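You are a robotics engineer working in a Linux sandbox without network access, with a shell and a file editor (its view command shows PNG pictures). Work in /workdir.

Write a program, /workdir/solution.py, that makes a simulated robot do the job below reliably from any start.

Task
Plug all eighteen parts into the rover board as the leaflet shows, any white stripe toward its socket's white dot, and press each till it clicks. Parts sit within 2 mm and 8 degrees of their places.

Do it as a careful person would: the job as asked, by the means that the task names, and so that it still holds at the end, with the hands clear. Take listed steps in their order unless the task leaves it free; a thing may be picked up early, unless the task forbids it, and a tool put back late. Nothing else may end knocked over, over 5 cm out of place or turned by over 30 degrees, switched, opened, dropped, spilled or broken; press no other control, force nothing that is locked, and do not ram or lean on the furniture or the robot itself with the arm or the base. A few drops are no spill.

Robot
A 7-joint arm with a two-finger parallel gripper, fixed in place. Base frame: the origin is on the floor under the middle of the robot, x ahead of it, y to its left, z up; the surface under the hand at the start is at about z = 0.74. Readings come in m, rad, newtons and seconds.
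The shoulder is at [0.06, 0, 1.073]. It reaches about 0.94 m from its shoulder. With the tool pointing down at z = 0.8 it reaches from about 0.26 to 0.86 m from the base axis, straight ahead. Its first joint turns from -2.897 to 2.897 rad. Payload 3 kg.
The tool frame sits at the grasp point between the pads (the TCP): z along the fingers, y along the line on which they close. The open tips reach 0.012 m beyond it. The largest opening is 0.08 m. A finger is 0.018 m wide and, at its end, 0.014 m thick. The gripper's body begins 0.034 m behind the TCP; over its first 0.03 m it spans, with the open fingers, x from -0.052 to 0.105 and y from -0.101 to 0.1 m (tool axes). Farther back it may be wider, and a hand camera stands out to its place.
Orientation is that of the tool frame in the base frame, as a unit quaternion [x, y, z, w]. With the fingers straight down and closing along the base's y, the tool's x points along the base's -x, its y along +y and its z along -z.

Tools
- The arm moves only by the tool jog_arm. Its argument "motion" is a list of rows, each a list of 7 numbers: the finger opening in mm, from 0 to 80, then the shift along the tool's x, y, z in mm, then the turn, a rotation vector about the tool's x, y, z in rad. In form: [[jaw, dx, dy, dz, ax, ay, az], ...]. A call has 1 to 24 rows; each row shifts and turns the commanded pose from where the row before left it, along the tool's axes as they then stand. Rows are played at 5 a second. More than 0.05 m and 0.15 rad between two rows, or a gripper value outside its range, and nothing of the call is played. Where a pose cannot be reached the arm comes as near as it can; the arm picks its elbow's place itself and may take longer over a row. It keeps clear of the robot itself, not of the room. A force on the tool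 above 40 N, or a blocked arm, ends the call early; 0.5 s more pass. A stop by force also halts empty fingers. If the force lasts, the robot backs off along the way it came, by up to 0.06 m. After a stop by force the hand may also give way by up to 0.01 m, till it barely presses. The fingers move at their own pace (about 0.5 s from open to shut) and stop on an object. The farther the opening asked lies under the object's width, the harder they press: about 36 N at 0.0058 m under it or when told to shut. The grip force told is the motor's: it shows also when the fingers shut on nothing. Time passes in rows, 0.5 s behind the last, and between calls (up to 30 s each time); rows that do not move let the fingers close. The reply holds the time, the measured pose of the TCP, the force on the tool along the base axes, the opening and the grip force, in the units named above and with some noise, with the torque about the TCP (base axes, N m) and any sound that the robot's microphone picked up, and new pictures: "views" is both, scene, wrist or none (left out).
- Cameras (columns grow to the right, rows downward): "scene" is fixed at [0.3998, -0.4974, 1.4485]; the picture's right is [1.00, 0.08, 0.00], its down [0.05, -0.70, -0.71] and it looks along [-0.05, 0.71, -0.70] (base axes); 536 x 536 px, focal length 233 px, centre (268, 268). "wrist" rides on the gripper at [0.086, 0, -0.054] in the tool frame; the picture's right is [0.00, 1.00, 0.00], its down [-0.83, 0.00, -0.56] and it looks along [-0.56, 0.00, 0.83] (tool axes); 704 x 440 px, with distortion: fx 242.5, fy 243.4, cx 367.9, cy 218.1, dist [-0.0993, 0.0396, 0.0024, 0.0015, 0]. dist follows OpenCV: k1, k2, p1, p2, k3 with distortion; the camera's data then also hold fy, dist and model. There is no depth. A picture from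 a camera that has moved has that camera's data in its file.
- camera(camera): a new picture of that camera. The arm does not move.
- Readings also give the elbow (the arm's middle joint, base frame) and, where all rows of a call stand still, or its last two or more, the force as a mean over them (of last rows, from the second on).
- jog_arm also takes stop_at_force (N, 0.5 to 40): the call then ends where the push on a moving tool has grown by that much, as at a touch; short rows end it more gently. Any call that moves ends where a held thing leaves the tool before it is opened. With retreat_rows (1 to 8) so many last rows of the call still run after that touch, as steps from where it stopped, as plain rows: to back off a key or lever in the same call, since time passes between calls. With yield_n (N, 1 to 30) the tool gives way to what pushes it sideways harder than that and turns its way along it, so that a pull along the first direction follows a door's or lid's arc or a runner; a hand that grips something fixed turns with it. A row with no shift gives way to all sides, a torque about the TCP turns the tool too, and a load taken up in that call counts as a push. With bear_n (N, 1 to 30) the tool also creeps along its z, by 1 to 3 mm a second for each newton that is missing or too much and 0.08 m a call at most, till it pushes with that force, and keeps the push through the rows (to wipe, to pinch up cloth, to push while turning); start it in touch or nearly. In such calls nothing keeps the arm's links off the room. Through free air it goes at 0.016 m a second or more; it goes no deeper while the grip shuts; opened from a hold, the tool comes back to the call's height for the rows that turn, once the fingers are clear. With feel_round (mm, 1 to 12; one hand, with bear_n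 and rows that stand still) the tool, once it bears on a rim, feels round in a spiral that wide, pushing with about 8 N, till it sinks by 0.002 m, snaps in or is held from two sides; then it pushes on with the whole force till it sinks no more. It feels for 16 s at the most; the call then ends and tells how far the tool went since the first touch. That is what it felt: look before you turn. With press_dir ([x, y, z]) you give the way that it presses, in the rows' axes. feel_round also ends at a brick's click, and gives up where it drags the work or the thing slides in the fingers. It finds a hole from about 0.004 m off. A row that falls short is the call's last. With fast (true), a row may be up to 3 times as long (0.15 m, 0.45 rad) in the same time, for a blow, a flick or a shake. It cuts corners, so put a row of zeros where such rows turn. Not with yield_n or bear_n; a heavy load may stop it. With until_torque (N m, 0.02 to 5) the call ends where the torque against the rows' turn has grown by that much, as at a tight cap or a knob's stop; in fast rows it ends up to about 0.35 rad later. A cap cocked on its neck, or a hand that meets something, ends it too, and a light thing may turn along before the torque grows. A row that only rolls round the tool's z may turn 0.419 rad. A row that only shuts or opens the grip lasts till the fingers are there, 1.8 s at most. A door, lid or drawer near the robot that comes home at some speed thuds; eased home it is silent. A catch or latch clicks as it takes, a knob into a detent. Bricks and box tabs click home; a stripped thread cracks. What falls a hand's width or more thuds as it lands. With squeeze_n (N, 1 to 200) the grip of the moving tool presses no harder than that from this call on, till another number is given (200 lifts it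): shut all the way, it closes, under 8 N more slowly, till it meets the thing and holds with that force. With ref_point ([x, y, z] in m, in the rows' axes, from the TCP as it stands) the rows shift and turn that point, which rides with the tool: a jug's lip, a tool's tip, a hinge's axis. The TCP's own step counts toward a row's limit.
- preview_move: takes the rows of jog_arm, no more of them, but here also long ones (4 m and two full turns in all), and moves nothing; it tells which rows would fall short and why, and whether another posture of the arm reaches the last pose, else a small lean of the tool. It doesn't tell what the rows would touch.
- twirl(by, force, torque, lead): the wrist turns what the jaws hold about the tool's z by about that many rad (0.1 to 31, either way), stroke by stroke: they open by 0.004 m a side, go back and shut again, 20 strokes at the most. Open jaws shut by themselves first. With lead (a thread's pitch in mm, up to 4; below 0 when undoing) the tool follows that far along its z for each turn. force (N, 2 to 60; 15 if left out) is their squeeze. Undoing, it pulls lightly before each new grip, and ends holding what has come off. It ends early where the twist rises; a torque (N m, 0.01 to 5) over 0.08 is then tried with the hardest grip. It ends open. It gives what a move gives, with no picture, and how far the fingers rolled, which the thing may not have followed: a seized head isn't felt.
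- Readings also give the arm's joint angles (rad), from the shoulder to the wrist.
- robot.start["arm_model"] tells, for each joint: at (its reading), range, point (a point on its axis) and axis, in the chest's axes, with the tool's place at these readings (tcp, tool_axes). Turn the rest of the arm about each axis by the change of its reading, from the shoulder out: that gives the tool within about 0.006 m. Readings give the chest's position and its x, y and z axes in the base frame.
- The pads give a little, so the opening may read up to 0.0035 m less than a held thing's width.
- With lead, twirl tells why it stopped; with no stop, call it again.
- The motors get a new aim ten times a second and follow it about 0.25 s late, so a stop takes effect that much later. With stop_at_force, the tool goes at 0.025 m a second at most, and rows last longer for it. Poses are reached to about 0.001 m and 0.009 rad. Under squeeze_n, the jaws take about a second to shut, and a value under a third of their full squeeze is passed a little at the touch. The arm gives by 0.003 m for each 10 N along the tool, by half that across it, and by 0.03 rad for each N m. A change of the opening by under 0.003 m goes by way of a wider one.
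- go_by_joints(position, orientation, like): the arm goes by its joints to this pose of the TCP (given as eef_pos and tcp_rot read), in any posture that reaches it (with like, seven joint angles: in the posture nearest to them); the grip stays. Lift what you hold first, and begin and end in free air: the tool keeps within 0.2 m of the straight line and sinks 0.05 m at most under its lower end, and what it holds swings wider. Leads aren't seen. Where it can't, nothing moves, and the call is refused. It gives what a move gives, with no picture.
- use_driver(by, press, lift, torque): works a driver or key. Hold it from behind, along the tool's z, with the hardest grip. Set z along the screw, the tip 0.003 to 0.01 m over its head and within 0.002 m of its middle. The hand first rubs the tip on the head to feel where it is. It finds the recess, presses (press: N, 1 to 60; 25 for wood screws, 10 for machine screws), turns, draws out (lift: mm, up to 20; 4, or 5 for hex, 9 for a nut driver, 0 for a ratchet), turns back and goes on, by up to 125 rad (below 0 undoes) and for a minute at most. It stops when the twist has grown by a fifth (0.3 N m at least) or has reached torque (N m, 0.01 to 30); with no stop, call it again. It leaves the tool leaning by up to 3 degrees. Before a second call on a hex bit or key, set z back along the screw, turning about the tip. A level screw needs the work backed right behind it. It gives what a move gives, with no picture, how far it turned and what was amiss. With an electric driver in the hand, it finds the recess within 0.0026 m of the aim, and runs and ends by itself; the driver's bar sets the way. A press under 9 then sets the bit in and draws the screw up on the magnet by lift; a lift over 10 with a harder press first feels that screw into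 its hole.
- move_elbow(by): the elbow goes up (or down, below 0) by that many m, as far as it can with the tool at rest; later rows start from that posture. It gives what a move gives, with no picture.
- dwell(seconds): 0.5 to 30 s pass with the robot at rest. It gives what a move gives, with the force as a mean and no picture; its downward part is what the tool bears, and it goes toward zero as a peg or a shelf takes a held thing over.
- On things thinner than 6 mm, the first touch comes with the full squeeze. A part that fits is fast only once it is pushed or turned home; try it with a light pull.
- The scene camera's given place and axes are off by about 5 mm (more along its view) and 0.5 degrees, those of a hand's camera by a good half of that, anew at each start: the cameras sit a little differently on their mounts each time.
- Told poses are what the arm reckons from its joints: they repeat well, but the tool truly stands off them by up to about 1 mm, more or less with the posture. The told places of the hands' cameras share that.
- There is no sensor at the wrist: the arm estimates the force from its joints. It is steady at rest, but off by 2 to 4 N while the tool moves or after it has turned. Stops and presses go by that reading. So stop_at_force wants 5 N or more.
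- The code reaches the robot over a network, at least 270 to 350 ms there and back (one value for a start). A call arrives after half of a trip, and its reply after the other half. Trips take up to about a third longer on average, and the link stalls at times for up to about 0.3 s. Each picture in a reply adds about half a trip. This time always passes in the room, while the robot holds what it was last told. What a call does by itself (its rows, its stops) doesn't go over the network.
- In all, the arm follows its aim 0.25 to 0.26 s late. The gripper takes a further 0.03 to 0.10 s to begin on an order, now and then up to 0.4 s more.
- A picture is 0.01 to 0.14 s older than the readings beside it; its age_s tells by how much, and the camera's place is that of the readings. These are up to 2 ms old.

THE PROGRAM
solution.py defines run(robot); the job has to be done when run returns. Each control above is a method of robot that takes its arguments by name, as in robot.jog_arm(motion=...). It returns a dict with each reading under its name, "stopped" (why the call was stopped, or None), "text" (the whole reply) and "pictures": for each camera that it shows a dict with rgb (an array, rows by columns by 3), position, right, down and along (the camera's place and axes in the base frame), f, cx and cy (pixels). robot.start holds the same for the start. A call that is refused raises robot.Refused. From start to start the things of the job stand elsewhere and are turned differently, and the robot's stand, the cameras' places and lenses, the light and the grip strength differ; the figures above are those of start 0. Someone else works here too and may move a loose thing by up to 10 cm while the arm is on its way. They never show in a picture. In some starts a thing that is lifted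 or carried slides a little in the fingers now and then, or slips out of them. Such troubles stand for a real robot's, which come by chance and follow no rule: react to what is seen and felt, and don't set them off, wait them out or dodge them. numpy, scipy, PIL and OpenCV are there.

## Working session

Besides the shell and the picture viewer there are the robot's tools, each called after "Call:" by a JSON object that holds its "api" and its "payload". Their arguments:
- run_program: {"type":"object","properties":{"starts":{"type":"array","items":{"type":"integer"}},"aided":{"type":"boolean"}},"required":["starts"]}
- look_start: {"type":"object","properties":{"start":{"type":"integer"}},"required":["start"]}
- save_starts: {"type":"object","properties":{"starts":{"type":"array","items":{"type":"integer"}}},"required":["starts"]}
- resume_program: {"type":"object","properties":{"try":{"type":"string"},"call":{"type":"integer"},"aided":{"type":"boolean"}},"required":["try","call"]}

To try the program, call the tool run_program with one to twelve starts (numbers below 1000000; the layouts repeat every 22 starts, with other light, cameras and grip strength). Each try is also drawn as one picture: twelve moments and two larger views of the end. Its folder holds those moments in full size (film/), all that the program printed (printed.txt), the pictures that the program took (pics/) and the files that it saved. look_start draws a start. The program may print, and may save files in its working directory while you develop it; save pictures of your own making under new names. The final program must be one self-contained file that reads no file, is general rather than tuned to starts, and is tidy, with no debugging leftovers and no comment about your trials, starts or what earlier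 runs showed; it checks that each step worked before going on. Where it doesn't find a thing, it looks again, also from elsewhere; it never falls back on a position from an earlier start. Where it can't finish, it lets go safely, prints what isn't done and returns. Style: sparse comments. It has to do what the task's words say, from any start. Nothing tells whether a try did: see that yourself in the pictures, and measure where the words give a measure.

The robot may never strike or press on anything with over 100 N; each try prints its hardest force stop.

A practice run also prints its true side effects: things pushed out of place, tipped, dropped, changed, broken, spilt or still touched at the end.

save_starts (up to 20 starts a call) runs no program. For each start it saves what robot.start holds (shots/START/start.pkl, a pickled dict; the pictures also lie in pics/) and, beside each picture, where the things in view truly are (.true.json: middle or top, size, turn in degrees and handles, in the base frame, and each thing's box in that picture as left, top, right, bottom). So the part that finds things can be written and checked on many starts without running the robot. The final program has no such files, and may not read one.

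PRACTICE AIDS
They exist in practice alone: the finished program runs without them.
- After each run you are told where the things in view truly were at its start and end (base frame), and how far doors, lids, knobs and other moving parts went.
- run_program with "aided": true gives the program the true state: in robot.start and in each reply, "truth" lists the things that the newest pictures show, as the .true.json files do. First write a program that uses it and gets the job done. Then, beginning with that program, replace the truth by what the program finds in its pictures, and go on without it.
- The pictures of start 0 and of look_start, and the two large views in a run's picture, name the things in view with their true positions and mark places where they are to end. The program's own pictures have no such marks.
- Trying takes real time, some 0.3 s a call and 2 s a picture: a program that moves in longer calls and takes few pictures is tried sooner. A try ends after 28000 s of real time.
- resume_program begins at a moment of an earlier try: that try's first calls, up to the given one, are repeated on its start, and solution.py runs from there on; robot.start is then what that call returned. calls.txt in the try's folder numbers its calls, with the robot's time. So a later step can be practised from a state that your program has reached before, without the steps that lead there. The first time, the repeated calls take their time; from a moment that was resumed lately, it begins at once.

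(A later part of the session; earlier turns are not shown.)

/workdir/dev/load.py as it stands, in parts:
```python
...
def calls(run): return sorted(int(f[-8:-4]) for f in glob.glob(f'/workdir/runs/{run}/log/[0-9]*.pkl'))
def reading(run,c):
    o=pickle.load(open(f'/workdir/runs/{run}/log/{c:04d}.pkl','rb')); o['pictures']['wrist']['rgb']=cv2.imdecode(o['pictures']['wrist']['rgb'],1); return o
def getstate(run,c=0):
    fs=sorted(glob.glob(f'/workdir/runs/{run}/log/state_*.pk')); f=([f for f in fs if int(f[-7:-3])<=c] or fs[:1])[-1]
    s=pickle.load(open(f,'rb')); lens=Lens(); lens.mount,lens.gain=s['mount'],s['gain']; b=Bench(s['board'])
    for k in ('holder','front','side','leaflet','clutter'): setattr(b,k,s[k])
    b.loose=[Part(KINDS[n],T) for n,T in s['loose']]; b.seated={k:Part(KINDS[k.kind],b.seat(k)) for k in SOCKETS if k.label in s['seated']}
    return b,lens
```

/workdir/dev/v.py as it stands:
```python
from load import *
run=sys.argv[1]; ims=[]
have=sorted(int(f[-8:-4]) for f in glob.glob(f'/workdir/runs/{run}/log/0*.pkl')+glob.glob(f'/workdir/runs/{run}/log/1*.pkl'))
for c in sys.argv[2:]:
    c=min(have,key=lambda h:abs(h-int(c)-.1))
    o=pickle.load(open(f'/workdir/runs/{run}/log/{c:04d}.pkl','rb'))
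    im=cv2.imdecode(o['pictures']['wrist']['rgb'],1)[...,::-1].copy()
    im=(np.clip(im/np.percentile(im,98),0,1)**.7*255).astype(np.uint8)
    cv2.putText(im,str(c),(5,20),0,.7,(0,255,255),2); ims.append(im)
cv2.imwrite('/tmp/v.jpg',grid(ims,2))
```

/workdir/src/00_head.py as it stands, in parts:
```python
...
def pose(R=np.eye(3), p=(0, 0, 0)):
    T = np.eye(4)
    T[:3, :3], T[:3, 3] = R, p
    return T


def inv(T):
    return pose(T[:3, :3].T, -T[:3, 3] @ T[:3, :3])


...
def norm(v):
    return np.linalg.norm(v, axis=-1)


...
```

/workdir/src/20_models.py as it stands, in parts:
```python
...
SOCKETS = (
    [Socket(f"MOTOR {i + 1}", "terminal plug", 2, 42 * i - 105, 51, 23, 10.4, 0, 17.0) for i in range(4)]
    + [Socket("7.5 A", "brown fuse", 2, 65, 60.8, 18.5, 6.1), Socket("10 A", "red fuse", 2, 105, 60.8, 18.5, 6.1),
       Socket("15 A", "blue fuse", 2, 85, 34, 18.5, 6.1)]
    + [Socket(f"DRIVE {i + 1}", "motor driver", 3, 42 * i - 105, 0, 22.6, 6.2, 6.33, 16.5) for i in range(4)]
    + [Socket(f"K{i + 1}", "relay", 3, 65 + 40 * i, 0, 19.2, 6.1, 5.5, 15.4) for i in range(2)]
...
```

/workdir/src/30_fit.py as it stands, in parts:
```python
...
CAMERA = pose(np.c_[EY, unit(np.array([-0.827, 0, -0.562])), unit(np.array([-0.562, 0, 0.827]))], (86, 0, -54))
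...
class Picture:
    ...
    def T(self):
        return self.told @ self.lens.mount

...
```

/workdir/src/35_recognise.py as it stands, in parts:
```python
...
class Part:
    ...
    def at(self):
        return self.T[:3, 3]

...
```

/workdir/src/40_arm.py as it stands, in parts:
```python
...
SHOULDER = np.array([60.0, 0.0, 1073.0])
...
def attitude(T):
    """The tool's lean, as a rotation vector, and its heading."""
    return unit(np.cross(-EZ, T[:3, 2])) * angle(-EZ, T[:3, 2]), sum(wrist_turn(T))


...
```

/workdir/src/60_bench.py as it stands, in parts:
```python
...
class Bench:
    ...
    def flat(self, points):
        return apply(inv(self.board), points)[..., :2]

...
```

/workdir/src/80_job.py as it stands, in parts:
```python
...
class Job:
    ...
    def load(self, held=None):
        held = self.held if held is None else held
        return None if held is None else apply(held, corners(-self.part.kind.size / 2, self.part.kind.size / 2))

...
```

View /tmp/v.jpg

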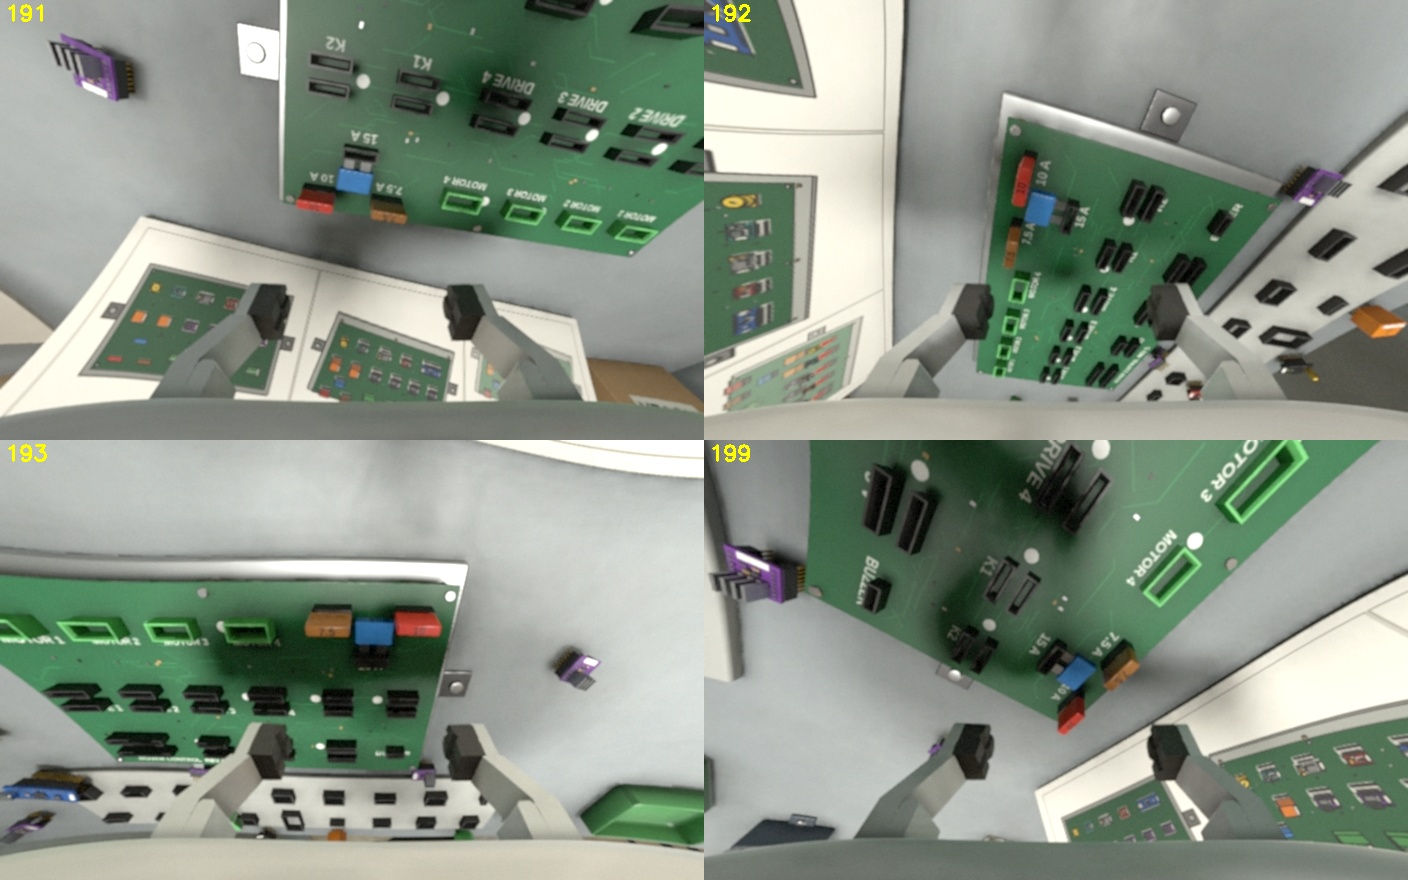

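```bash
cd /workdir; cat src/60_bench.py
```

```text
# ---------------------------------------------------------------- the bench

AREA = np.array([-440.0, -360.0]), np.array([440.0, 120.0])
MAP = np.array([-640.0, -560.0]), np.array([660.0, 380.0])
LEAFLET_WIDTH, LEAFLET_SLOPE = 420.0, 1.4
SURE = 0.34


def grid_points(lo, hi, step):
    return np.dstack(np.meshgrid(np.arange(lo[0], hi[0], step), np.arange(lo[1], hi[1], step)))


def paint(image, points, value=1, margin=0):
    """Raise the image to a value within the outline of points given in cells."""
    lo = np.maximum(np.floor(points.min(0)).astype(int) - margin - 1, 0)
    patch = image[lo[1]:max(int(points[:, 1].max()) + margin + 2, 0), lo[0]:max(int(points[:, 0].max()) + margin + 2, 0)]
    if patch.size:
        inside = np.zeros(patch.shape, np.uint8)
        cv2.fillConvexPoly(inside, cv2.convexHull(np.round(points - lo).astype(np.int32)), 1)
        patch[(cv2.dilate(inside, disc(margin)) > 0) & (patch < value)] = value


def disc(radius):
    return cv2.getStructuringElement(cv2.MORPH_ELLIPSE, (2 * radius + 1,) * 2) if radius > 1 else np.ones((2 * radius + 1,) * 2, np.uint8)


def find_step(slopes, lo, step, outward, offsets, length, middles, strength):
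    """The straight edge of that length, about square to `outward`, that is strongest in a field of colour slopes."""
    best = -np.inf, None
    along = np.arange(middles[0] - length / 2, middles[1] + length / 2, 4)
    offsets = np.arange(*offsets)
    for a in outward + np.arange(-20, 20.1, 0.5) * DEG:
        normal, tangent = np.array([np.cos(a), np.sin(a)]), np.array([np.sin(a), -np.cos(a)])
        cells = ((offsets[:, None, None] * normal + along[:, None] * tangent - lo) / step).astype(np.float32)
        sums = np.cumsum(cv2.remap(slopes @ normal.astype(np.float32), cells, None, cv2.INTER_LINEAR), 1)
        n = int(length / 4) - 1
        score = strength((sums[:, n:] - sums[:, :-n]) / n)
        i, j = np.unravel_index(np.argmax(score), score.shape)
        if score[i, j] > best[0]:
            best = score[i, j], (offsets[i] * normal + (along[j] + length / 2) * tangent, normal)
    return best[1]


class Bench:
    """What is known of the surroundings. Flat points are in the board's frame, heights above the floor."""

    def __init__(self, board):
        self.board, self.holder, self.loose, self.seated = board, None, [], {}
        self.front, self.side, self.leaflet = (AREA[0], -EY[:2]), (AREA[0], -EX[:2]), None
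        self.clutter, self.fixed, self.disturbed = np.zeros((0, 2)), None, False

    def flat(self, points):
        return apply(inv(self.board), points)[..., :2]

    def spot(self, xy, z):
        return np.r_[apply(self.board, [*xy, 0])[:2], z]

    def plane(self, z):
        return shifted(self.board, (z - self.board[2, 3]) * EZ)

    def seat(self, socket):
        return self.board @ pose(p=socket.at + (SEAT + KINDS[socket.kind].height / 2) * EZ)

    def beyond(self, xy):
        """How far points are beyond the table's front edge, its side edge and the foot of what stands behind the board."""
        front, side = ((xy - point) @ normal for point, normal in (self.front, self.side))
        if self.leaflet is None:
            return front, side, xy[..., 1] - MOUNTING[0][1][1]
        point, normal = self.leaflet
        past_end = np.maximum(abs((xy - point) @ (normal[1], -normal[0])) - LEAFLET_WIDTH / 2 - 15, 0)
        return front, side, np.maximum((xy - point) @ normal - 5 * past_end, xy[..., 1] - AREA[1][1] + past_end.clip(0, 8) * 10 - 80)

    def plates(self):
        return ([apply(self.board, corners(*b)) for b in (PCB, *MOUNTING)]
                + ([] if self.holder is None else [apply(self.holder, corners(*HOLDER))]))

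    def hollows(self):
        """The sockets and the holder's pockets."""
        return ([apply(self.board, corners(lo, (*hi[:2], RIM))) for s in SOCKETS for lo, hi in s.boxes]
                + [apply(self.holder, at + corners((-x / 2, -y / 2, 0), (x / 2, y / 2, RIM))) for at, (x, y) in POCKETS if self.holder is not None])

    def heights(self, without=None):
        """The top of everything, in cells of 1 mm."""
        if self.fixed is None:
            xy = grid_points(*MAP, 1.0)
            front, side, behind = self.beyond(xy)
            top = np.where(front > 5, -200, np.where(xy[..., 0] > AREA[1][0] + 25, 90, 0))
            self.fixed = TABLE + np.where(side > 9, 900, np.where(behind > 0, np.maximum(top, 4 + LEAFLET_SLOPE * behind), top)).astype(np.float32)
            for points in self.plates() + self.hollows():
                paint(self.fixed, self.flat(points) - MAP[0], points[:, 2].max())
            clutter = np.zeros(self.fixed.shape, np.float32)
            clutter[tuple((self.clutter - MAP[0]).astype(int).T[::-1])] = TABLE + 28
            self.fixed = np.maximum(self.fixed, cv2.dilate(clutter, disc(4)))
        top = self.fixed.copy()
        for part in self.loose + list(self.seated.values()):
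            if part is not without:
                for lo, hi in part.kind.boxes:
                    points = apply(part.T, corners(lo, hi))
                    paint(top, self.flat(points) - MAP[0], points[:, 2].max())
        return top

    def find_edges(self, pictures):
        lo, hi, step, total, weight = AREA[0] - 60, AREA[1] + 100, 2.0, 0, 1e-9
        for picture in pictures:
            rgb, valid, distance = plan_view(picture, self.plane(TABLE), lo, hi, step)
            tone = blur(tones(rgb @ OPPONENT.T / np.float32(np.median(rgb[valid]) + 10)), 0.8) * np.float32((1, 3, 3))
            w = (cv2.erode(valid.astype(np.uint8), disc(4)) * (200 / distance) ** 6).astype(np.float32)[..., None, None]
            total += w * np.stack([cv2.Sobel(tone, -1, *d, scale=1 / 8) for d in ((1, 0), (0, 1))], -1).clip(-0.1, 0.1)
            weight += w
        slopes = total / weight
        self.front = find_step(slopes, lo, step, -np.pi / 2, (265, 400), 600, (-5, 5), norm)
        self.side = find_step(slopes, lo, step, np.pi, (300, 480), 300, (-120, -110), lambda s: -s[..., 0])
        self.leaflet = find_step(slopes, lo, step, np.pi / 2, (92, 190), LEAFLET_WIDTH, (-150, 150), lambda s: s[..., 0])
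        self.fixed = None

    def find_holder(self, pictures):
        step, total, weight = 2.0, 0, 1e-9
        for picture in pictures:
            rgb, valid, distance = plan_view(picture, self.plane(HOLDER_TOP + 5), *AREA, step)
            light = np.log(rgb.mean(2) + 10)
            w = valid * (200 / distance) ** 6
            total, weight = total + w * ramp(cv2.morphologyEx(light, cv2.MORPH_BLACKHAT, disc(6)), 0.2, 0.7), weight + w
        dark = blur((total / weight * (abs(grid_points(*AREA, step)) > -PCB[0][:2]).any(2)).astype(np.float32), 1)
        best = -1, None
        for heading in np.r_[-20:20:0.5, 160:200:0.5] * DEG:
            R, pattern = rot(EZ * heading), np.zeros((141, 261), np.float32)
            for at, (x, y) in POCKETS:
                outline = (at + [(-x / 2, -y / 2, 0), (x / 2, -y / 2, 0), (x / 2, y / 2, 0), (-x / 2, y / 2, 0)]) @ R[:2].T / step + (130, 70)
                cv2.polylines(pattern, [np.round(outline * 16).astype(np.int32)], True, 1, 1, 8, 4)
            _, score, _, at = cv2.minMaxLoc(cv2.filter2D(dark, -1, (pattern - blur(pattern, 4)) / pattern.sum(), borderType=cv2.BORDER_CONSTANT))
            if score > best[0]:
                best = score, self.plane(HOLDER_TOP) @ pose(R, (*(AREA[0] + step * np.array(at)), 0))
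        if best[0] > 0.05:
            self.fit_holder(pictures, best[1])

    def fit_holder(self, pictures, T):
        pairs = [(shape, Crop(q, apply(T, at), max(size) / 2 + 8, 0.8)) for shape, (at, size) in zip(POCKET_SHAPES, POCKETS)
                 for q in nearest(pictures, apply(T, at), 1) if norm(q.T[:3, 3] - apply(T, at)) < 260]
        if len(pairs) > 2:
            self.holder, self.fixed = refine(pairs, T, T, (3, 3, 0.02, 1e-4, 1e-4, 0.02))[0], None

    def is_on_holder(self, spot, margin=0):
        return self.holder is not None and (abs(apply(inv(self.holder), spot))[:2] < np.add(HOLDER[1][:2], margin)).all()

    def is_on_board(self, spot):
        return (self.flat(spot) > PCB[0][:2]).all() and (self.flat(spot) < PCB[1][:2]).all()

    def holder_rise(self, picture, spot):
        """How far the holder's pockets round a spot are seen to be lifted."""
        rises, cost = np.arange(0, 10.1, 2), np.zeros(6)
        for shape, (at, size) in zip(POCKET_SHAPES, POCKETS):
            middle = apply(self.holder, at + RIM * EZ)
            if norm(middle - spot) < 125 and picture.shows(middle + corners((-8, -8, -4), (8, 8, 4))).mean() > 0.7:
                crop = Crop(picture, middle, max(size) / 2 + 14, 0.8)
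                cost += [misfit(shape, shifted(self.holder, rise * EZ), [crop]) for rise in rises]
        return rises[np.argmin(cost)]

    def strangeness(self, picture, lo, hi, step, level):
        """Where a picture shows something that isn't part of the bench, laid on the plane z = level."""
        rgb, valid, _ = plan_view(picture, self.plane(level), lo, hi, step)
        eye = picture.T[:3, 3]

        def covered(solids, margin):
            mask = np.zeros(valid.shape, np.uint8)
            for points in solids:
                seen = eye + (points - eye) * ((eye[2] - level) / np.maximum(eye[2] - points[:, 2:], 10))
                paint(mask, (self.flat(seen) - lo) / step, 1, margin)
            return mask > 0

        under = self.flat(eye) + (grid_points(lo, hi, step) - self.flat(eye)) * (eye[2] - TABLE) / (eye[2] - level)
        board = covered(self.plates()[:1], 1)
        valid &= board | (np.max(self.beyond(under), 0) < -2)
        valid &= ~covered([apply(p.T, corners(*b)) for p in self.seated.values() for b in p.kind.boxes], 2)
        if not valid.any():
            return np.zeros(valid.shape, np.float32), valid
        tone = tones(blur(rgb, 0.7) @ OPPONENT.T / np.float32(np.median(rgb[valid]) + 10))
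        light, vivid, green = tone[..., 0], ramp(norm(tone[..., 1:]), 0.08, 0.16), greenness(blur(rgb, 0.7))
        open_ground = ~covered(self.hollows(), 1)
        dark = ramp(cv2.morphologyEx(light, cv2.MORPH_BLACKHAT, np.ones((int(30 / step),) * 2)), 0.4, 0.75) * open_ground
        strange = np.maximum(vivid, dark)
        if board.any():
            bright = light - cv2.medianBlur(np.uint8(np.clip(40 * light + 128, 0, 255)), 2 * int(20 / step) + 1) / 40 + 3.2
            unlike = np.maximum((1 - green) * np.maximum(vivid, ramp(bright, 0.2, 0) * open_ground), green * vivid * ramp(bright, 0.35, 0.6) * open_ground)
            strange = np.where(board, unlike, strange)
        return strange.astype(np.float32), valid

    def blobs(self, pictures, lo, hi):
        """Spots where something lies, the clearest first, and the cells under things too big to be parts."""
        step, level, total, weight = 1.5, TABLE + 13, 0, 1e-9
        xy = grid_points(lo, hi, step)
        z = np.full(xy.shape[:2], TABLE, np.float32)
        for points in self.plates():
            paint(z, (self.flat(points) - lo) / step, points[:, 2].max())
        z += 11
        for picture in pictures:
            strange, valid = self.strangeness(picture, lo - 30, hi + 30, step, level)
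            eye, height = self.flat(picture.T[:3, 3]), picture.T[2, 3]
            cells = ((eye + (xy - eye) * ((height - level) / (height - z))[..., None] - lo + 30) / step).astype(np.float32)
            w = cv2.remap(valid.astype(np.float32), cells, None, cv2.INTER_LINEAR) * (200 / np.hypot(norm(xy - eye), height - z)) ** 6
            total, weight = total + w * cv2.remap(strange, cells, None, cv2.INTER_LINEAR), weight + w
        strange = np.where(weight > 1e-3, total / weight, 0).astype(np.float32)
        big = cv2.dilate(cv2.morphologyEx(np.uint8(strange > 0.5), cv2.MORPH_OPEN, np.ones((int(36 / step),) * 2)), disc(2)) > 0
        for line in ((1, int(66 / step)), (int(66 / step), 1)):
            strange -= cv2.morphologyEx(strange, cv2.MORPH_OPEN, np.ones(line), borderValue=0)
        mass = blur(strange * (cv2.dilate(np.uint8(big), disc(3)) == 0), 5 / step)
        peaks = np.argwhere((mass > 0.15) & (mass >= cv2.dilate(mass, disc(int(16 / step)))))
        return [self.spot(xy[i, j], z[i, j]) for i, j in sorted(peaks, key=lambda p: -mass[tuple(p)])], xy[big]

    def update(self, pictures, centre=None, radius=0.0):
        """Bring the loose parts up to date, everywhere or round a spot; there the nearest one is recognised afresh."""
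        lo, hi = AREA if centre is None else (self.flat(centre) - radius - 20, self.flat(centre) + radius + 20)
        spots, clutter = self.blobs(pictures, lo, hi)
        if centre is None:
            self.clutter, self.fixed = clutter, None
        else:
            spots = [centre] + [s for s in spots if 14 < norm((s - centre)[:2]) < radius]
        for part in list(self.loose):
            views = [Evidence(q, part.at) for q in nearest(pictures, part.at, 3)] if centre is None or norm(part.at - centre) < radius else []
            if len(views) > 1 and (Part(part.kind, part.T, views).fit < SURE - 0.1 or centre is not None and norm(part.at - centre) < 12):
                self.loose.remove(part)
        for spot in spots:
            chosen, known = nearest(pictures, spot, 4), self.loose + list(self.seated.values())
            if len(chosen) > 1 and not any(p.covers(spot, 5) for p in known):
                part = recognise(chosen, spot, KINDS.values(), 14)
                if part and part.fit > SURE and not any(p.covers(part.at, 2) for p in known):
                    part.pictures = chosen
                    self.loose.append(part)


def nearest(pictures, spot, count):
    """The pictures that show a spot best, from different sides."""
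    box = spot + corners((-12, -12, -8), (12, 12, 8))
    left = [q for q in pictures if q.shows(box).mean() > 0.7 and angle(spot - q.T[:3, 3], q.T[:3, 2]) < 1.0]
    chosen = []
    while left and len(chosen) < count:
        q = min(left, key=lambda q: norm(q.T[:3, 3] - spot) * (1 + sum(ramp(angle(q.T[:3, 3] - spot, c.T[:3, 3] - spot), 0.5, 0) for c in chosen)))
        chosen.append(q)
        left.remove(q)
    return chosen
```

```bash
cd /workdir/dev; P=../runs/025_start9/printed.txt; awk -F'[[ ]' '($2>=420 && $2<=446)||($2>=598&&$2<=660)||($2>=755&&$2<=785)' $P | cut -c1-200 | grep -v "press\|seated"; echo; P=../runs/025_start10/printed.txt; awk -F'[[ ]' '($2>=300 && $2<=360)||($2>=700&&$2<=850)' $P | cut -c1-200| grep -v "press"
```

```text
[428 979s r1265] ==== K1
[432 992s r1279]  inspect [-294.  -97.   11.] relay [-295.  -97.   11.] tilt 2 fit 1.08 truth d[-0.3  0.5  0.3] tilt 0 7
[433 992s r1281]  plan PLUG c0.4 axx slant 0 pick 2 goal 0 lv1 hold 0.82 -> [65. -0. 35.] tilt 0 
[435 1001s r1284]    ! stopped in row 6: the force on the tool changed by as much a [] [-295.4  -87.4   33.9] [0.8 1.4 1.4] [ 0.   0.9  0.4  1.5 -0.5  0.8 -0.5]
[442 1012s r1290]  picked w 21.3/19.4
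[443 1017s r1296]  hold fit [-0.   0.1  2.2 -0.   0.1  0. ] w 21.3 truth d[0.6 0.5 1. ] tilt 90
[598 1248s r1478]  PUT AWAY
[608 1267s r1496]  let go 25.6/-0 24.1/-0 23.2/-0 23.2/0 22.6/1
[614 1289s r1516]  inspect [173.  19.   9.] relay [172.  19.  10.] tilt 90 fit 0.94 truth d[-0.4  0.4  0.1] tilt 90 7
[615 1289s r1531]  plan move c8.0 axy slant 105 pick 15 goal 15 lv1 hold 0.39 -> [ 86. -74.  31.] tilt 90 
[624 1317s r1541]  picked w 15.1/15.5
[625 1319s r1543]  hold fit [ 0.1  0.2 -0.2 -0.   0.2  0. ] w 15.1 truth d[-0.7  0.8 -0.7] tilt 89
[638 1349s r1566]  inspect [ 86. -74.  32.] relay [ 86. -74.  32.] tilt 90 fit 0.95 truth d[-0.4  0.3  0.2] tilt 90 7
[639 1349s r1570]  plan move c3.2 axy slant 35 pick 55 goal 35c lv1 hold 0.60 -> [ 122. -176.   18.] tilt 0 
[649 1380s r1587]  picked w 15.1/15.5
[651 1391s r1596]  hold fit [ 0.1  0.2  0.8 -0.1  0.1  0. ] w 15.1 truth d[ 0.1  0.1 -0.5] tilt 0
[659 1403s r1605]  let go 29.0/-0 28.0/0 28.0/-0 27.8/3 27.8/10
[755 1622s r1770] ==== BUZZER
[764 1658s r1795]    ! stopped in row 4: the arm was blocked; the commanded pose is [] [-294.3 -259.2   56.3] [ 1.8 -0.3  1.6] [ 0.9  0.6 -0.2  2.2  1.3 -0.  -1. ]
[765 1660s r1797]    ! stopped in row 4: the arm was blocked; the commanded pose is [] [-296.  -259.2   58.2] [4.2 0.6 0.8] [ 0.9  0.6 -0.2  2.2  1.3 -0.  -1. ]
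[766 1665s r1800]    ! stopped in row 23: the force on the tool passed its limit at [] [-318.5 -223.2   69. ] [4.3 1.  0. ] [ 0.8  0.6 -0.1  2.1  1.3  0.1 -1.4]
[767 1667s r1801]  inspect [-335. -219.    8.] buzzer [-335. -219.    8.] tilt 2 fit 0.97 truth d[-1.   0.   0.5] tilt 0 5
[768 1667s r1802]  plan PLUG c0.3 axy slant 15 pick 14c goal 15c lv1 hold 0.76 -> [105. -50.  33.] tilt 0 
[778 1688s r1813]  picked w 14.6/15.5
[779 1692s r1818]  hold fit [ 0.1  0.3  0.3 -0.1 -0.   0. ] w 14.6 truth d[-1.1  0.8  0.1] tilt 0

[319 750s r995]  seated MOTOR 3 True 1 [-0.4 -0.9  0.8  1.3  0.3 -0.2] truth d[ 0.1  1.  -0.6] tilt 2
[319 750s r995] ==== MOTOR 4
[334 787s r1113] survey 14 holder [  -3. -185.    7.] [   5. -294.] [-384. -120.] [ 95.  103.9] gyro [-241.  -91.    7.] tilt 169 fit 0.61; buzzer [-116.  -97.    9.] tilt 179 fit 0.82; motor driver [
[337 828s r1136]  inspect [  27. -190.   17.] terminal plug [  28. -191.   17.] tilt 0 fit 0.88 truth d[ 0.6  1.3 -0.4] tilt 0 14
[338 828s r1139]  plan PLUG c1.1 axx slant 0 pick 0 goal 0 lv0 hold 0.78 -> [21. 51. 34.] tilt 0 
[342 843s r1146]    ! stopped in row 2: the force on the tool passed its limit at  [] [  25.7 -193.8   27.1] [0.  1.  0.2] [ 0.9  0.6  0.2  2.2 -0.3  0.4  0.2]
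[349 862s r1165]  inspect [  28. -190.   18.] terminal plug [  29. -194.   18.] tilt 90 fit 0.85 truth d[-0.3  1.  -0.4] tilt 90 14
[350 862s r1186]  plan move c8.1 axy slant 55 pick 35c goal 55 lv1 hold 0.17 -> [-235. -236.   17.] tilt 0 
[704 1639s r1755]  let go 24.2/-0 22.8/0 21.9/-0 21.1/1 21.1/4
[709 1656s r1774]  inspect [ 233. -173.   15.] buzzer [ 232. -173.   15.] tilt 92 fit 0.86 truth d[0.2 0.8 0.1] tilt 93 7
[710 1656s r1779]  plan PLUG c3.3 axy slant 45 pick 47 goal 45c lv1 hold 0.43 -> [105. -50.  33.] tilt 0 
[720 1681s r1791]  picked w 14.8/15.5
[722 1688s r1798]  hold fit [-0.   0.6  0.8 -0.  -0.1  0. ] w 14.8 truth d[0.6 1.4 1.3] tilt 1
[745 1724s r1826]  hold fit [-0.   0.2 -1.5  0.   0.  -0. ] w 14.8 truth d[0.5 1.4 2.6] tilt 18
[767 1758s r1852]  hold fit [-0.   0.2 -0.3  0.  -0.  -0. ] w 14.8 truth d[0.2 1.  3.6] tilt 25
[790 1793s r1878]  hold fit [-0.  -0.  -0.6  0.  -0.  -0. ] w 14.8 truth d[0.9 0.9 3.6] tilt 29
[810 1824s r1900]  hold fit [ -0.2  -0.1  -3.8   0.1 -27.6  -0. ] w 14.8 truth d[-1.7  0.7 -0.1] tilt 28
[827 1850s r1918]  seated BUZZER True 1 [ 0.8  0.4  0.6 -0.8 -1.6  0.6] truth d[-0.   1.5  0.4] tilt 1
[827 1850s r1918] ==== MCU
[831 1867s r1931]  inspect [ 103. -281.    9.] controller [ 103. -280.    9.] tilt 1 fit 0.77 truth d[0.1 1.4 0.1] tilt 0 6
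[832 1867s r1932]  plan PLUG c0.0 axy slant 0 pick 1 goal 0 lv1 hold 0.55 -> [-91. -50.  32.] tilt 0 
[841 1888s r1943]  picked w 18.0/18.6
[842 1892s r1948]  hold fit [ 0.   0.7 -0.5  0.   0.1  0.1] w 18.0 truth d[ 1.   1.3 -0.4] tilt 0
```

```bash
cd /workdir/dev; cat > t_x.py <<'E'
from load import *
for run,cs in (('025_start9',range(430,446)),('025_start10',range(336,350))):
    b,l=getstate(run,cs[0])
    for c in cs:
        if c in calls(run):
            r=reading(run,c); p=np.array(r['eef_pos'])*1000
            print(run,c,b.flat(p).round(1),round(p[2]-740,1),np.array(r['joint angles']).round(2),'w',round(r['width']*1000,1),[ (t['name'],b.flat(np.array(t['centre'])*1000).round(),t['tilt']) for t in r.get('truth',[]) if norm(np.array(t['centre'])*1000-p)<60 and ('relay' in t['name'] or 'plug' in t['name'])])
E
python3 t_x.py; sed -n 432,443p ../runs/025_start9/calls.txt | tr '\n' ' '; sed -n 338,346p ../runs/025_start10/calls.txt| tr '\n' ' '
```

```text
025_start9 431 [-277.3  -45.3] 69.8 [ 0.25  0.89  0.12  1.42 -0.12  0.84  1.01] w 70.0 []
025_start9 432 [-277.  -135.9] 97.0 [ 0.34  0.57  0.05  2.03 -0.5   0.22  0.72] w 70.0 []
025_start9 434 [-295.1  -89.4] 46.9 [ 0.05  0.89  0.41  1.57 -0.48  0.74 -0.46] w 29.1 [('relay', array([-295.,  -97.]), 0)]
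025_start9 443 [64.8  0.1] 65.0 [-0.76  0.87  0.69  1.73 -0.73  0.81 -2.64] w 21.3 [('relay', array([66.,  0.]), 90)]
025_start10 336 [  14.9 -195.6] 63.9 [ 0.7   0.53  0.5   2.21 -0.51  0.52 -0.91] w 69.7 [('terminal plug', array([  28., -189.]), 0)]
025_start10 337 [  26.1 -202. ] 63.6 [ 0.44  0.6   0.73  2.22 -0.76  0.58 -2.06] w 69.7 [('relay', array([  59., -195.]), 0), ('terminal plug', array([  28., -189.]), 0)]
025_start10 339 [  24.5 -191.8] 54.7 [ 0.91  0.5   0.28  2.22 -0.31  0.46  0.14] w 27.2 [('relay', array([  59., -195.]), 0), ('terminal plug', array([  28., -189.]), 0)]
025_start10 346 [ -12.9 -168. ] 78.4 [ 0.87  0.54  0.36  2.08 -0.35  0.58 -0.15] w 70.2 []
025_start10 347 [  23.6 -200.4] 63.6 [ 0.52  0.57  0.66  2.22 -0.69  0.56 -1.62] w 70.2 [('relay', array([  58., -196.]), 0), ('terminal plug', array([  28., -193.]), 90)]
025_start10 349 [  34.6 -180.2] 63.3 [ 1.14  0.46  0.04  2.23 -0.05  0.46  1.29] w 70.2 [('relay', array([  58., -196.]), 0), ('terminal plug', array([  28., -193.]), 90)]
432 992.7 s jog_arm 433 995.9 s preview_move 434 999.5 s jog_arm 435 1001.7 s jog_arm 436 1003.3 s jog_arm 437 1004.5 s jog_arm 438 1005.7 s jog_arm 439 1006.9 s jog_arm 440 1009.2 s jog_arm 441 1010.5 s jog_arm 442 1012.7 s jog_arm 443 1017.6 s jog_arm 338 832.2 s preview_move 339 837.9 s jog_arm 340 840.2 s jog_arm 341 841.4 s jog_arm 342 843.1 s jog_arm 343 845.1 s jog_arm 344 847.5 s jog_arm 345 847.8 s preview_move 346 850.3 s jog_arm 
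```

```bash
cd /workdir/dev; python3 v.py 025_start9 432 434 763 766; cp /tmp/v.jpg /tmp/v1.jpg; python3 v.py 025_start10 337 339 347 349;  python3 -c "
import cv2,numpy as np
a=cv2.imread('/tmp/v1.jpg');b=cv2.imread('/tmp/v.jpg');print(a.shape,b.shape)"; ls ../runs/025_start9/log | awk '$1>"0755" && $1<"0770"'
```

```text
(880, 1408, 3) (880, 1408, 3)
0755.pkl
0756.pkl
0757.pkl
0758.pkl
0760.pkl
0762.pkl
0764.pkl
0765.pkl
0767.pkl
```

View /tmp/v1.jpg

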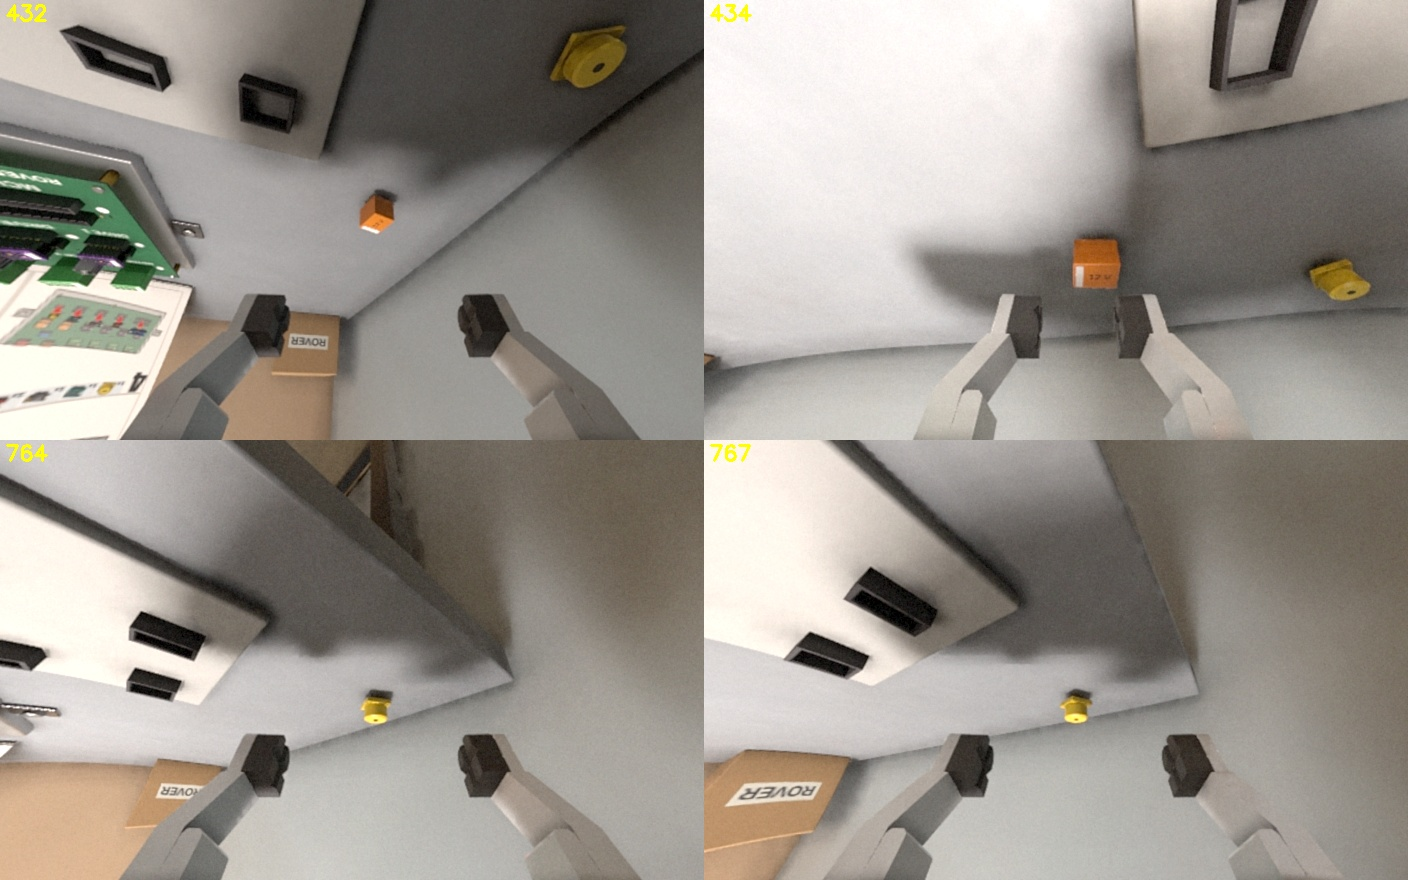

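View /tmp/v.jpg

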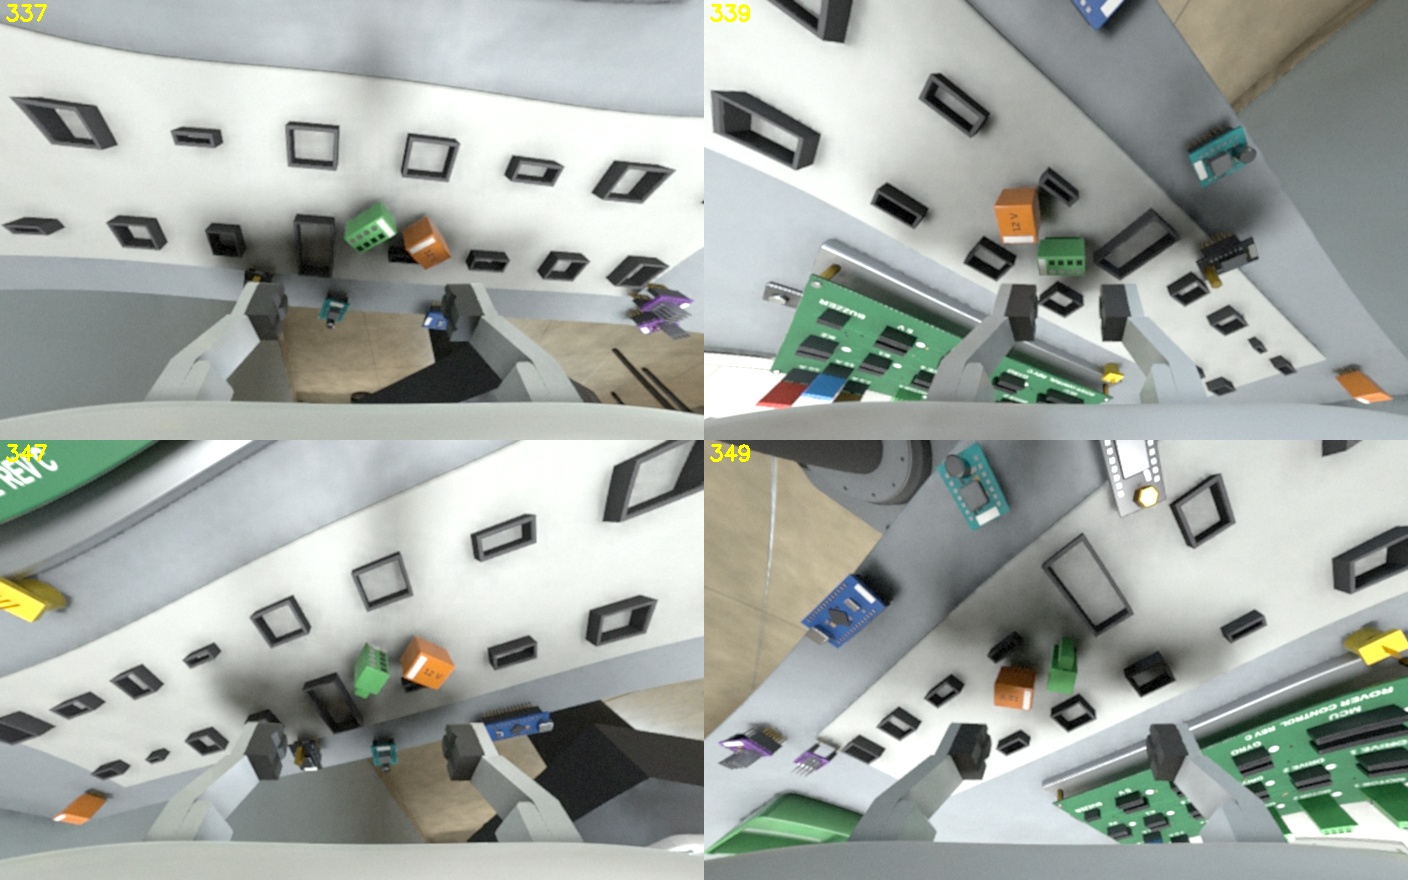

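```bash
cd /workdir/dev; cat > t_x.py <<'E'
from load import *
for c in (430,431,432,434): print(reading('025_start9',c)['text'][:600].replace('\n',' | '),'\n')
am=pickle.load(open('/workdir/shots/0/start.pkl','rb'))['arm_model']; print(am)
E
python3 t_x.py; ls ../runs/025_start9 ../runs/025_start9/pics | head -20; grep -a "^\[4[0-3][0-9] " ../runs/025_start9/printed.txt | cut -c1-220
```

```text
../runs/025_start9:
calls.txt
film
film.png
log
ov
pics
printed.txt
solution.py

../runs/025_start9/pics:
000_scene.json
000_scene.png
000_wrist.json
000_wrist.png
001_wrist.json
001_wrist.png
005_wrist.json
005_wrist.png
008_wrist.json
[409 947s r1241]  picked w 15.1/16.0
[410 952s r1245]  hold fit [ 0.   0.   0.1 -0.1 -0.   0.1] w 15.1 truth d[0.4 0.4 0.4] tilt 0
[426 975s r1262]  press True 6.7/0 6.1/1 4.9/3 4.5/4 4.4/6 4.0/8 3.7/9 3.6/10 2.5/10 2.5/10 0.2/9* 0.1/6 0.1/2 xy [-0.6 -0.2]
[428 979s r1265]  seated DRIVE 4 True 1 [-0.1  0.5  1.2 -0.4  0.8 -0.7] truth d[-0.8  1.3  0.9] tilt 0
[428 979s r1265] ==== K1
[432 992s r1279]  inspect [-294.  -97.   11.] relay [-295.  -97.   11.] tilt 2 fit 1.08 truth d[-0.3  0.5  0.3] tilt 0 7
[433 992s r1281]  plan PLUG c0.4 axx slant 0 pick 2 goal 0 lv1 hold 0.82 -> [65. -0. 35.] tilt 0 
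[435 1001s r1284]    ! stopped in row 6: the force on the tool changed by as much a [] [-295.4  -87.4   33.9] [0.8 1.4 1.4] [ 0.   0.9  0.4  1.5 -0.5  0.8 -0.5]Traceback (most recent call last):
  File "/workdir/dev/t_x.py", line 2, in <module>
    for c in (430,431,432,434): print(reading('025_start9',c)['text'][:600].replace('\n',' | '),'\n')
                                      ~~~~~~~^^^^^^^^^^^^^^^^
  File "/workdir/dev/load.py", line 22, in reading
    o=pickle.load(open(f'/workdir/runs/{run}/log/{c:04d}.pkl','rb')); o['pictures']['wrist']['rgb']=cv2.imdecode(o['pictures']['wrist']['rgb'],1); return o
                  ~~~~^^^^^^^^^^^^^^^^^^^^^^^^^^^^^^^^^^^^^^^^^^^^^
FileNotFoundError: [Errno 2] No such file or directory: '/workdir/runs/025_start9/log/0430.pkl'
```

```bash
cd /workdir/dev; sed -i 's/(430,431,432,434)/(429,431,432,434)/' t_x.py; python3 t_x.py
```

```text
time: 982.6 | eef_pos: [0.7098, 0.2821, 0.7944] | tcp_rot: [-0.576, 0.818, 0.0, 0.0] | ft_force: [-3.3, -0.8, -2.5] | mean force: [-2.87, -0.49, -2.82] | moment: [0.18, -0.54, -0.01] | width: 0.07 | grasp_force: 0.1 | joint angles: [0.052, 0.923, 0.443, 1.491, -0.478, 0.836, -0.56] | elbow: [0.3549, 0.0508, 1.2039] | joints allow a turn about the tool's z of: [3.316, -3.316] | chest position: [0.0001, -0.0001, 1.073] | chest axes: [[1.0, 0.0, 0.0], [0.0, 1.0, 0.0], [0.0, 0.0, 1.0]] 

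time: 989.5 | eef_pos: [0.7441, 0.2454, 0.8098] | tcp_rot: [0.298, 0.954, 0.003, 0.0] | ft_force: [0.4, 2.2, 0.2] | mean force: [0.57, 2.11, 0.15] | moment: [-0.15, 0.12, 0.05] | width: 0.07 | grasp_force: 0.0 | joint angles: [0.248, 0.887, 0.122, 1.415, -0.122, 0.843, 1.012] | elbow: [0.3449, 0.0829, 1.2091] | joints allow a turn about the tool's z of: [1.396, -5.061] | chest position: [0.0001, -0.0001, 1.073] | chest axes: [[1.0, 0.0, 0.0], [0.0, 1.0, 0.0], [0.0, 0.0, 1.0]] 

time: 992.7 | eef_pos: [0.6557, 0.2653, 0.837] | tcp_rot: [-0.065, 0.982, 0.013, 0.175] | ft_force: [-0.4, 0.5, -1.5] | mean force: [-0.5, 0.82, -1.23] | moment: [0.07, 0.04, 0.04] | width: 0.07 | grasp_force: 0.0 | joint angles: [0.335, 0.569, 0.052, 2.033, -0.504, 0.223, 0.717] | elbow: [0.2849, 0.083, 1.295] | joints allow a turn about the tool's z of: [2.443, -4.712] | chest position: [0.0001, -0.0001, 1.073] | chest axes: [[1.0, 0.0, 0.0], [0.0, 1.0, 0.0], [0.0, 0.0, 1.0]] 

time: 999.5 | eef_pos: [0.7051, 0.2726, 0.7869] | tcp_rot: [-0.535, 0.845, -0.006, 0.019] | ft_force: [-3.9, -3.1, 0.3] | mean force: [-3.48, -3.04, 0.0] | moment: [0.41, -0.56, 0.02] | width: 0.0291 | grasp_force: 0.0 | joint angles: [0.052, 0.89, 0.408, 1.573, -0.476, 0.738, -0.457] | elbow: [0.3512, 0.048, 1.2131] | joints allow a turn about the tool's z of: [3.142, -3.491] | chest position: [0.0001, -0.0001, 1.073] | chest axes: [[1.0, 0.0, 0.0], [0.0, 1.0, 0.0], [0.0, 0.0, 1.0]] 

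{'at': [1.26693, -0.0192, 0.00873, 2.11342, -0.00052, 1.0472, 1.27514], 'range': [[-2.86234, 2.86234], [-1.72788, 1.72788], [-2.86234, 2.86234], [0.10472, 3.03687], [-2.86234, 2.86234], [-0.57596, 3.12414], [-3.64774, 2.07694]], 'point': [[0.06, 0.0, 0.0], [0.06, 0.0, 0.0], [0.0582, -0.0058, 0.3159], [0.0822, 0.0731, 0.3175], [0.191, 0.4308, 0.197], [0.191, 0.4308, 0.197], [0.2166, 0.515, 0.09]], 'axis': [[0.0, 0.0, 1.0], [-0.9542, 0.2993, 0.0], [-0.0058, -0.0183, 0.9998], [-0.9567, 0.291, -0.0002], [0.2521, 0.8286, -0.4999], [-0.9568, 0.2907, -0.0006], [0.0006, 0.0, -1.0]], 'slides': [False, False, False, False, False, False, False], 'tcp': [0.2167, 0.515, -0.01], 'tool_axes': [[-1.0, -0.0006, -0.0006], [-0.0006, 1.0, 0.0], [0.0006, 0.0, -1.0]]}
```

```bash
cd /workdir/dev; cat > t_x.py <<'E'
from load import *
run='025_start9'; b,l=getstate(run,428); p=min(b.loose,key=lambda p:norm(b.flat(p.at)-(-294,-97)))
for c in (429,431,432,434):
    r=reading(run,c); T=pose(Rotation.from_quat(r['tcp_rot']).as_matrix(),np.array(r['eef_pos'])*1000); e=(T@CAMERA)[:3,3]-p.at; h=attitude(T)[1]
    print(c,e[2].round(1),(e[:2]@(np.cos(h),np.sin(h))).round(1),(e[:2]@(-np.sin(h),np.cos(h))).round(1),np.degrees(attitude(T)[0]).round(1), b.flat(T[:3,3]))
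print(b.side,b.front,b.flat(SHOULDER))
E
python3 t_x.py; sed -n 426,436p ../runs/025_start9/calls.txt | tr '\n' ' '
```

```text
429 97.7 -73.9 -8.5 [ 0. -0.  0.] [-305.45  -86.94]
431 113.3 -31.7 2.9 [ 0.3 -0.1  0. ] [-277.34  -45.3 ]
432 107.3 -142.1 -2.8 [  2.8 -20.    0. ] [-276.97 -135.91]
434 88.0 -85.1 -5.5 [ 0.6 -2.2  0. ] [-295.13  -89.39]
(array([-384., -108.]), array([-1.,  0.])) (array([   5., -292.]), array([ 0., -1.])) [ 114.81 -657.2 ]
426 975.5 s jog_arm 427 976.9 s jog_arm 428 979.1 s jog_arm 429 982.6 s jog_arm 430 988.4 s jog_arm 431 989.5 s jog_arm 432 992.7 s jog_arm 433 995.9 s preview_move 434 999.5 s jog_arm 435 1001.7 s jog_arm 436 1003.3 s jog_arm 
```

View /workdir/runs/025_start9/pics/000_scene.png

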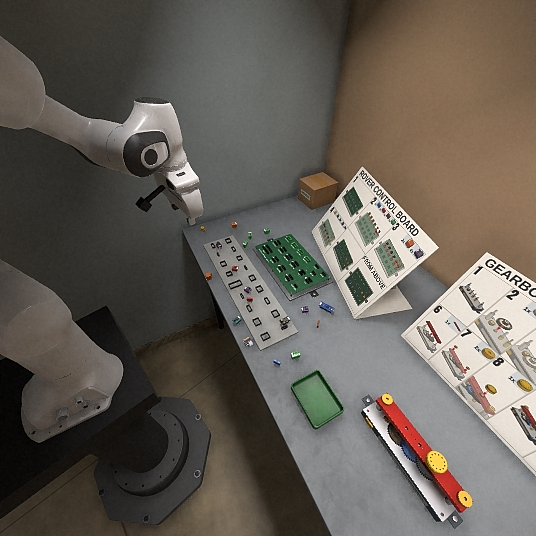

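```bash
cd /workdir/dev; cat > t_x.py <<'E'
from load import *
import re
for run in ('025_start9','025_start8','025_start12'):
    b,l=getstate(run,100); out=[]
    for c in [int(m) for m in re.findall(r'\[(\d+) \d+s r\d+\]  hold fit',open(f'/workdir/runs/{run}/printed.txt').read())]:
        r=reading(run,c); T=pose(Rotation.from_quat(r['tcp_rot']).as_matrix(),np.array(r['eef_pos'])*1000); B=inv(b.board)@T
        if min(norm(B[:2,3]-s.at[:2]) for s in SOCKETS)<6 and B[2,2]<-.99:
            s=min(SOCKETS,key=lambda s:norm(B[:2,3]-s.at[:2]))
            out.append('%d:%.1f(%.1f,%.1f)'%(c,(np.degrees(np.arctan2(B[1,1],B[0,1]))+45)%90-45,*(B[:2,3]-s.at[:2])))
    print(run,' '.join(out))
r=reading('025_start9',434); print(r['tcp_rot'],r['eef_pos'])
E
python3 t_x.py; grep -a "^\[3[6-9][0-9] " ../runs/025_start9/printed.txt | cut -c1-220
```

```text
025_start9 44:0.2(-0.3,-0.3) 77:-0.2(-0.4,0.3) 113:0.1(0.1,0.9) 151:-0.3(0.4,1.0) 183:0.0(-0.6,1.3) 218:-0.2(0.0,1.8) 251:-0.2(1.3,3.9) 284:0.2(-0.0,4.6) 320:-0.5(0.1,4.5) 352:-0.2(0.9,4.4) 410:-0.7(1.3,5.5) 443:-0.1(-0.2,0.1) 466:0.1(-0.2,0.1) 488:0.1(-0.2,0.1) 508:0.1(-0.5,0.3) 529:0.1(-1.3,0.8) 551:0.1(-1.8,0.7) 573:0.1(-2.2,0.7) 679:-0.4(0.2,-0.3) 739:-0.3(-0.3,-0.5) 812:-0.1(0.9,-0.2) 847:-0.7(0.7,-0.2) 884:-0.7(0.2,-1.1) 918:-0.3(-0.1,-1.2)
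025_start8 44:0.2(-0.1,-0.5) 78:-0.1(0.4,-4.7) 111:-0.1(1.2,-0.3) 204:-0.7(2.4,-1.6) 239:-0.2(1.8,-1.4) 273:-0.4(1.2,-1.4) 316:-0.4(0.4,0.5) 350:-0.6(2.3,-1.1) 388:-0.6(0.4,-1.0) 423:-0.6(1.6,-0.8) 457:-0.7(0.1,-0.7) 488:-0.6(0.8,-1.6) 529:-1.1(0.7,-3.0) 564:-1.1(0.8,-0.1) 599:-0.8(0.0,-1.4) 633:-0.6(-0.2,-2.3) 667:-0.9(-0.4,-3.7)
025_start12 43:-0.1(0.1,0.1) 77:-0.2(0.1,-0.7) 221:-0.1(-0.5,1.0) 254:-0.2(0.1,0.8) 289:-0.6(1.3,-0.7) 343:-0.7(-0.4,0.2) 375:-0.4(-1.1,1.2) 409:-0.6(-0.9,2.0) 451:0.1(-2.2,1.4) 538:-0.3(-2.6,1.2) 572:-0.2(-2.7,1.2) 606:-0.1(-2.3,0.5) 645:-0.3(-3.6,-0.4) 667:-0.1(-1.8,-0.0) 687:-0.1(-2.6,0.2) 708:-0.2(-4.2,0.4) 730:-0.2(-3.7,0.6) 749:-0.1(-3.3,1.1) 772:-0.4(-2.8,0.7) 982:-0.2(-1.1,0.6) 1013:0.1(-0.9,0.3) 1047:-0.4(-1.9,0.6) 1081:-0.1(-0.0,0.1)
[-0.535, 0.845, -0.006, 0.019] [0.7051, 0.2726, 0.7869]
[371 838s r1135]  press True 7.6/0 6.9/0 5.7/2 5.2/3 4.8/4 4.3/6 3.5/8 3.1/9 3.0/10 2.7/10 2.6/11 0.5/9* -0.7/10 -0.7/5 -0.7/3 -0.7/1 xy [-0.1 -0.3]
[373 841s r1139]  seated DRIVE 3 True 1 [ 0.3  0.4 -0.  -0.8  1.3 -0.6] truth d[-0.8  0.9 -1.1] tilt 1
[373 841s r1139] ==== DRIVE 4
[377 857s r1152]  inspect [ 206. -265.    8.] motor driver [ 206. -265.    8.] tilt 90 fit 0.52 truth d[-0.8  0.2 -0.4] tilt 90 8
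[378 857s r1169]  plan move c4.6 axx slant 55 pick 35c goal 55 lv1 hold 0.32 -> [ 227. -185.   19.] tilt 0 
[386 884s r1178]  picked w 19.9/20.6
[388 895s r1187]  hold fit [-0.2 -0.6 -2.8 -0.   0.2 -0.1] w 19.9 truth d[-2.3  0.3 -1.7] tilt 1
[393 903s r1192]  let go 26.8/-0 25.3/-0 23.7/-0 23.0/3 22.9/6
[398 920s r1218]  inspect [ 227. -184.   21.] motor driver [ 226. -185.   19.] tilt 1 fit 0.67 truth d[-0.8  0.1 -0.6] tilt 0 8
[399 920s r1229]  plan PLUG c0.0 axy slant 0 pick 1 goal 0 lv1 hold 0.58 -> [21.  0. 35.] tilt 0 
```

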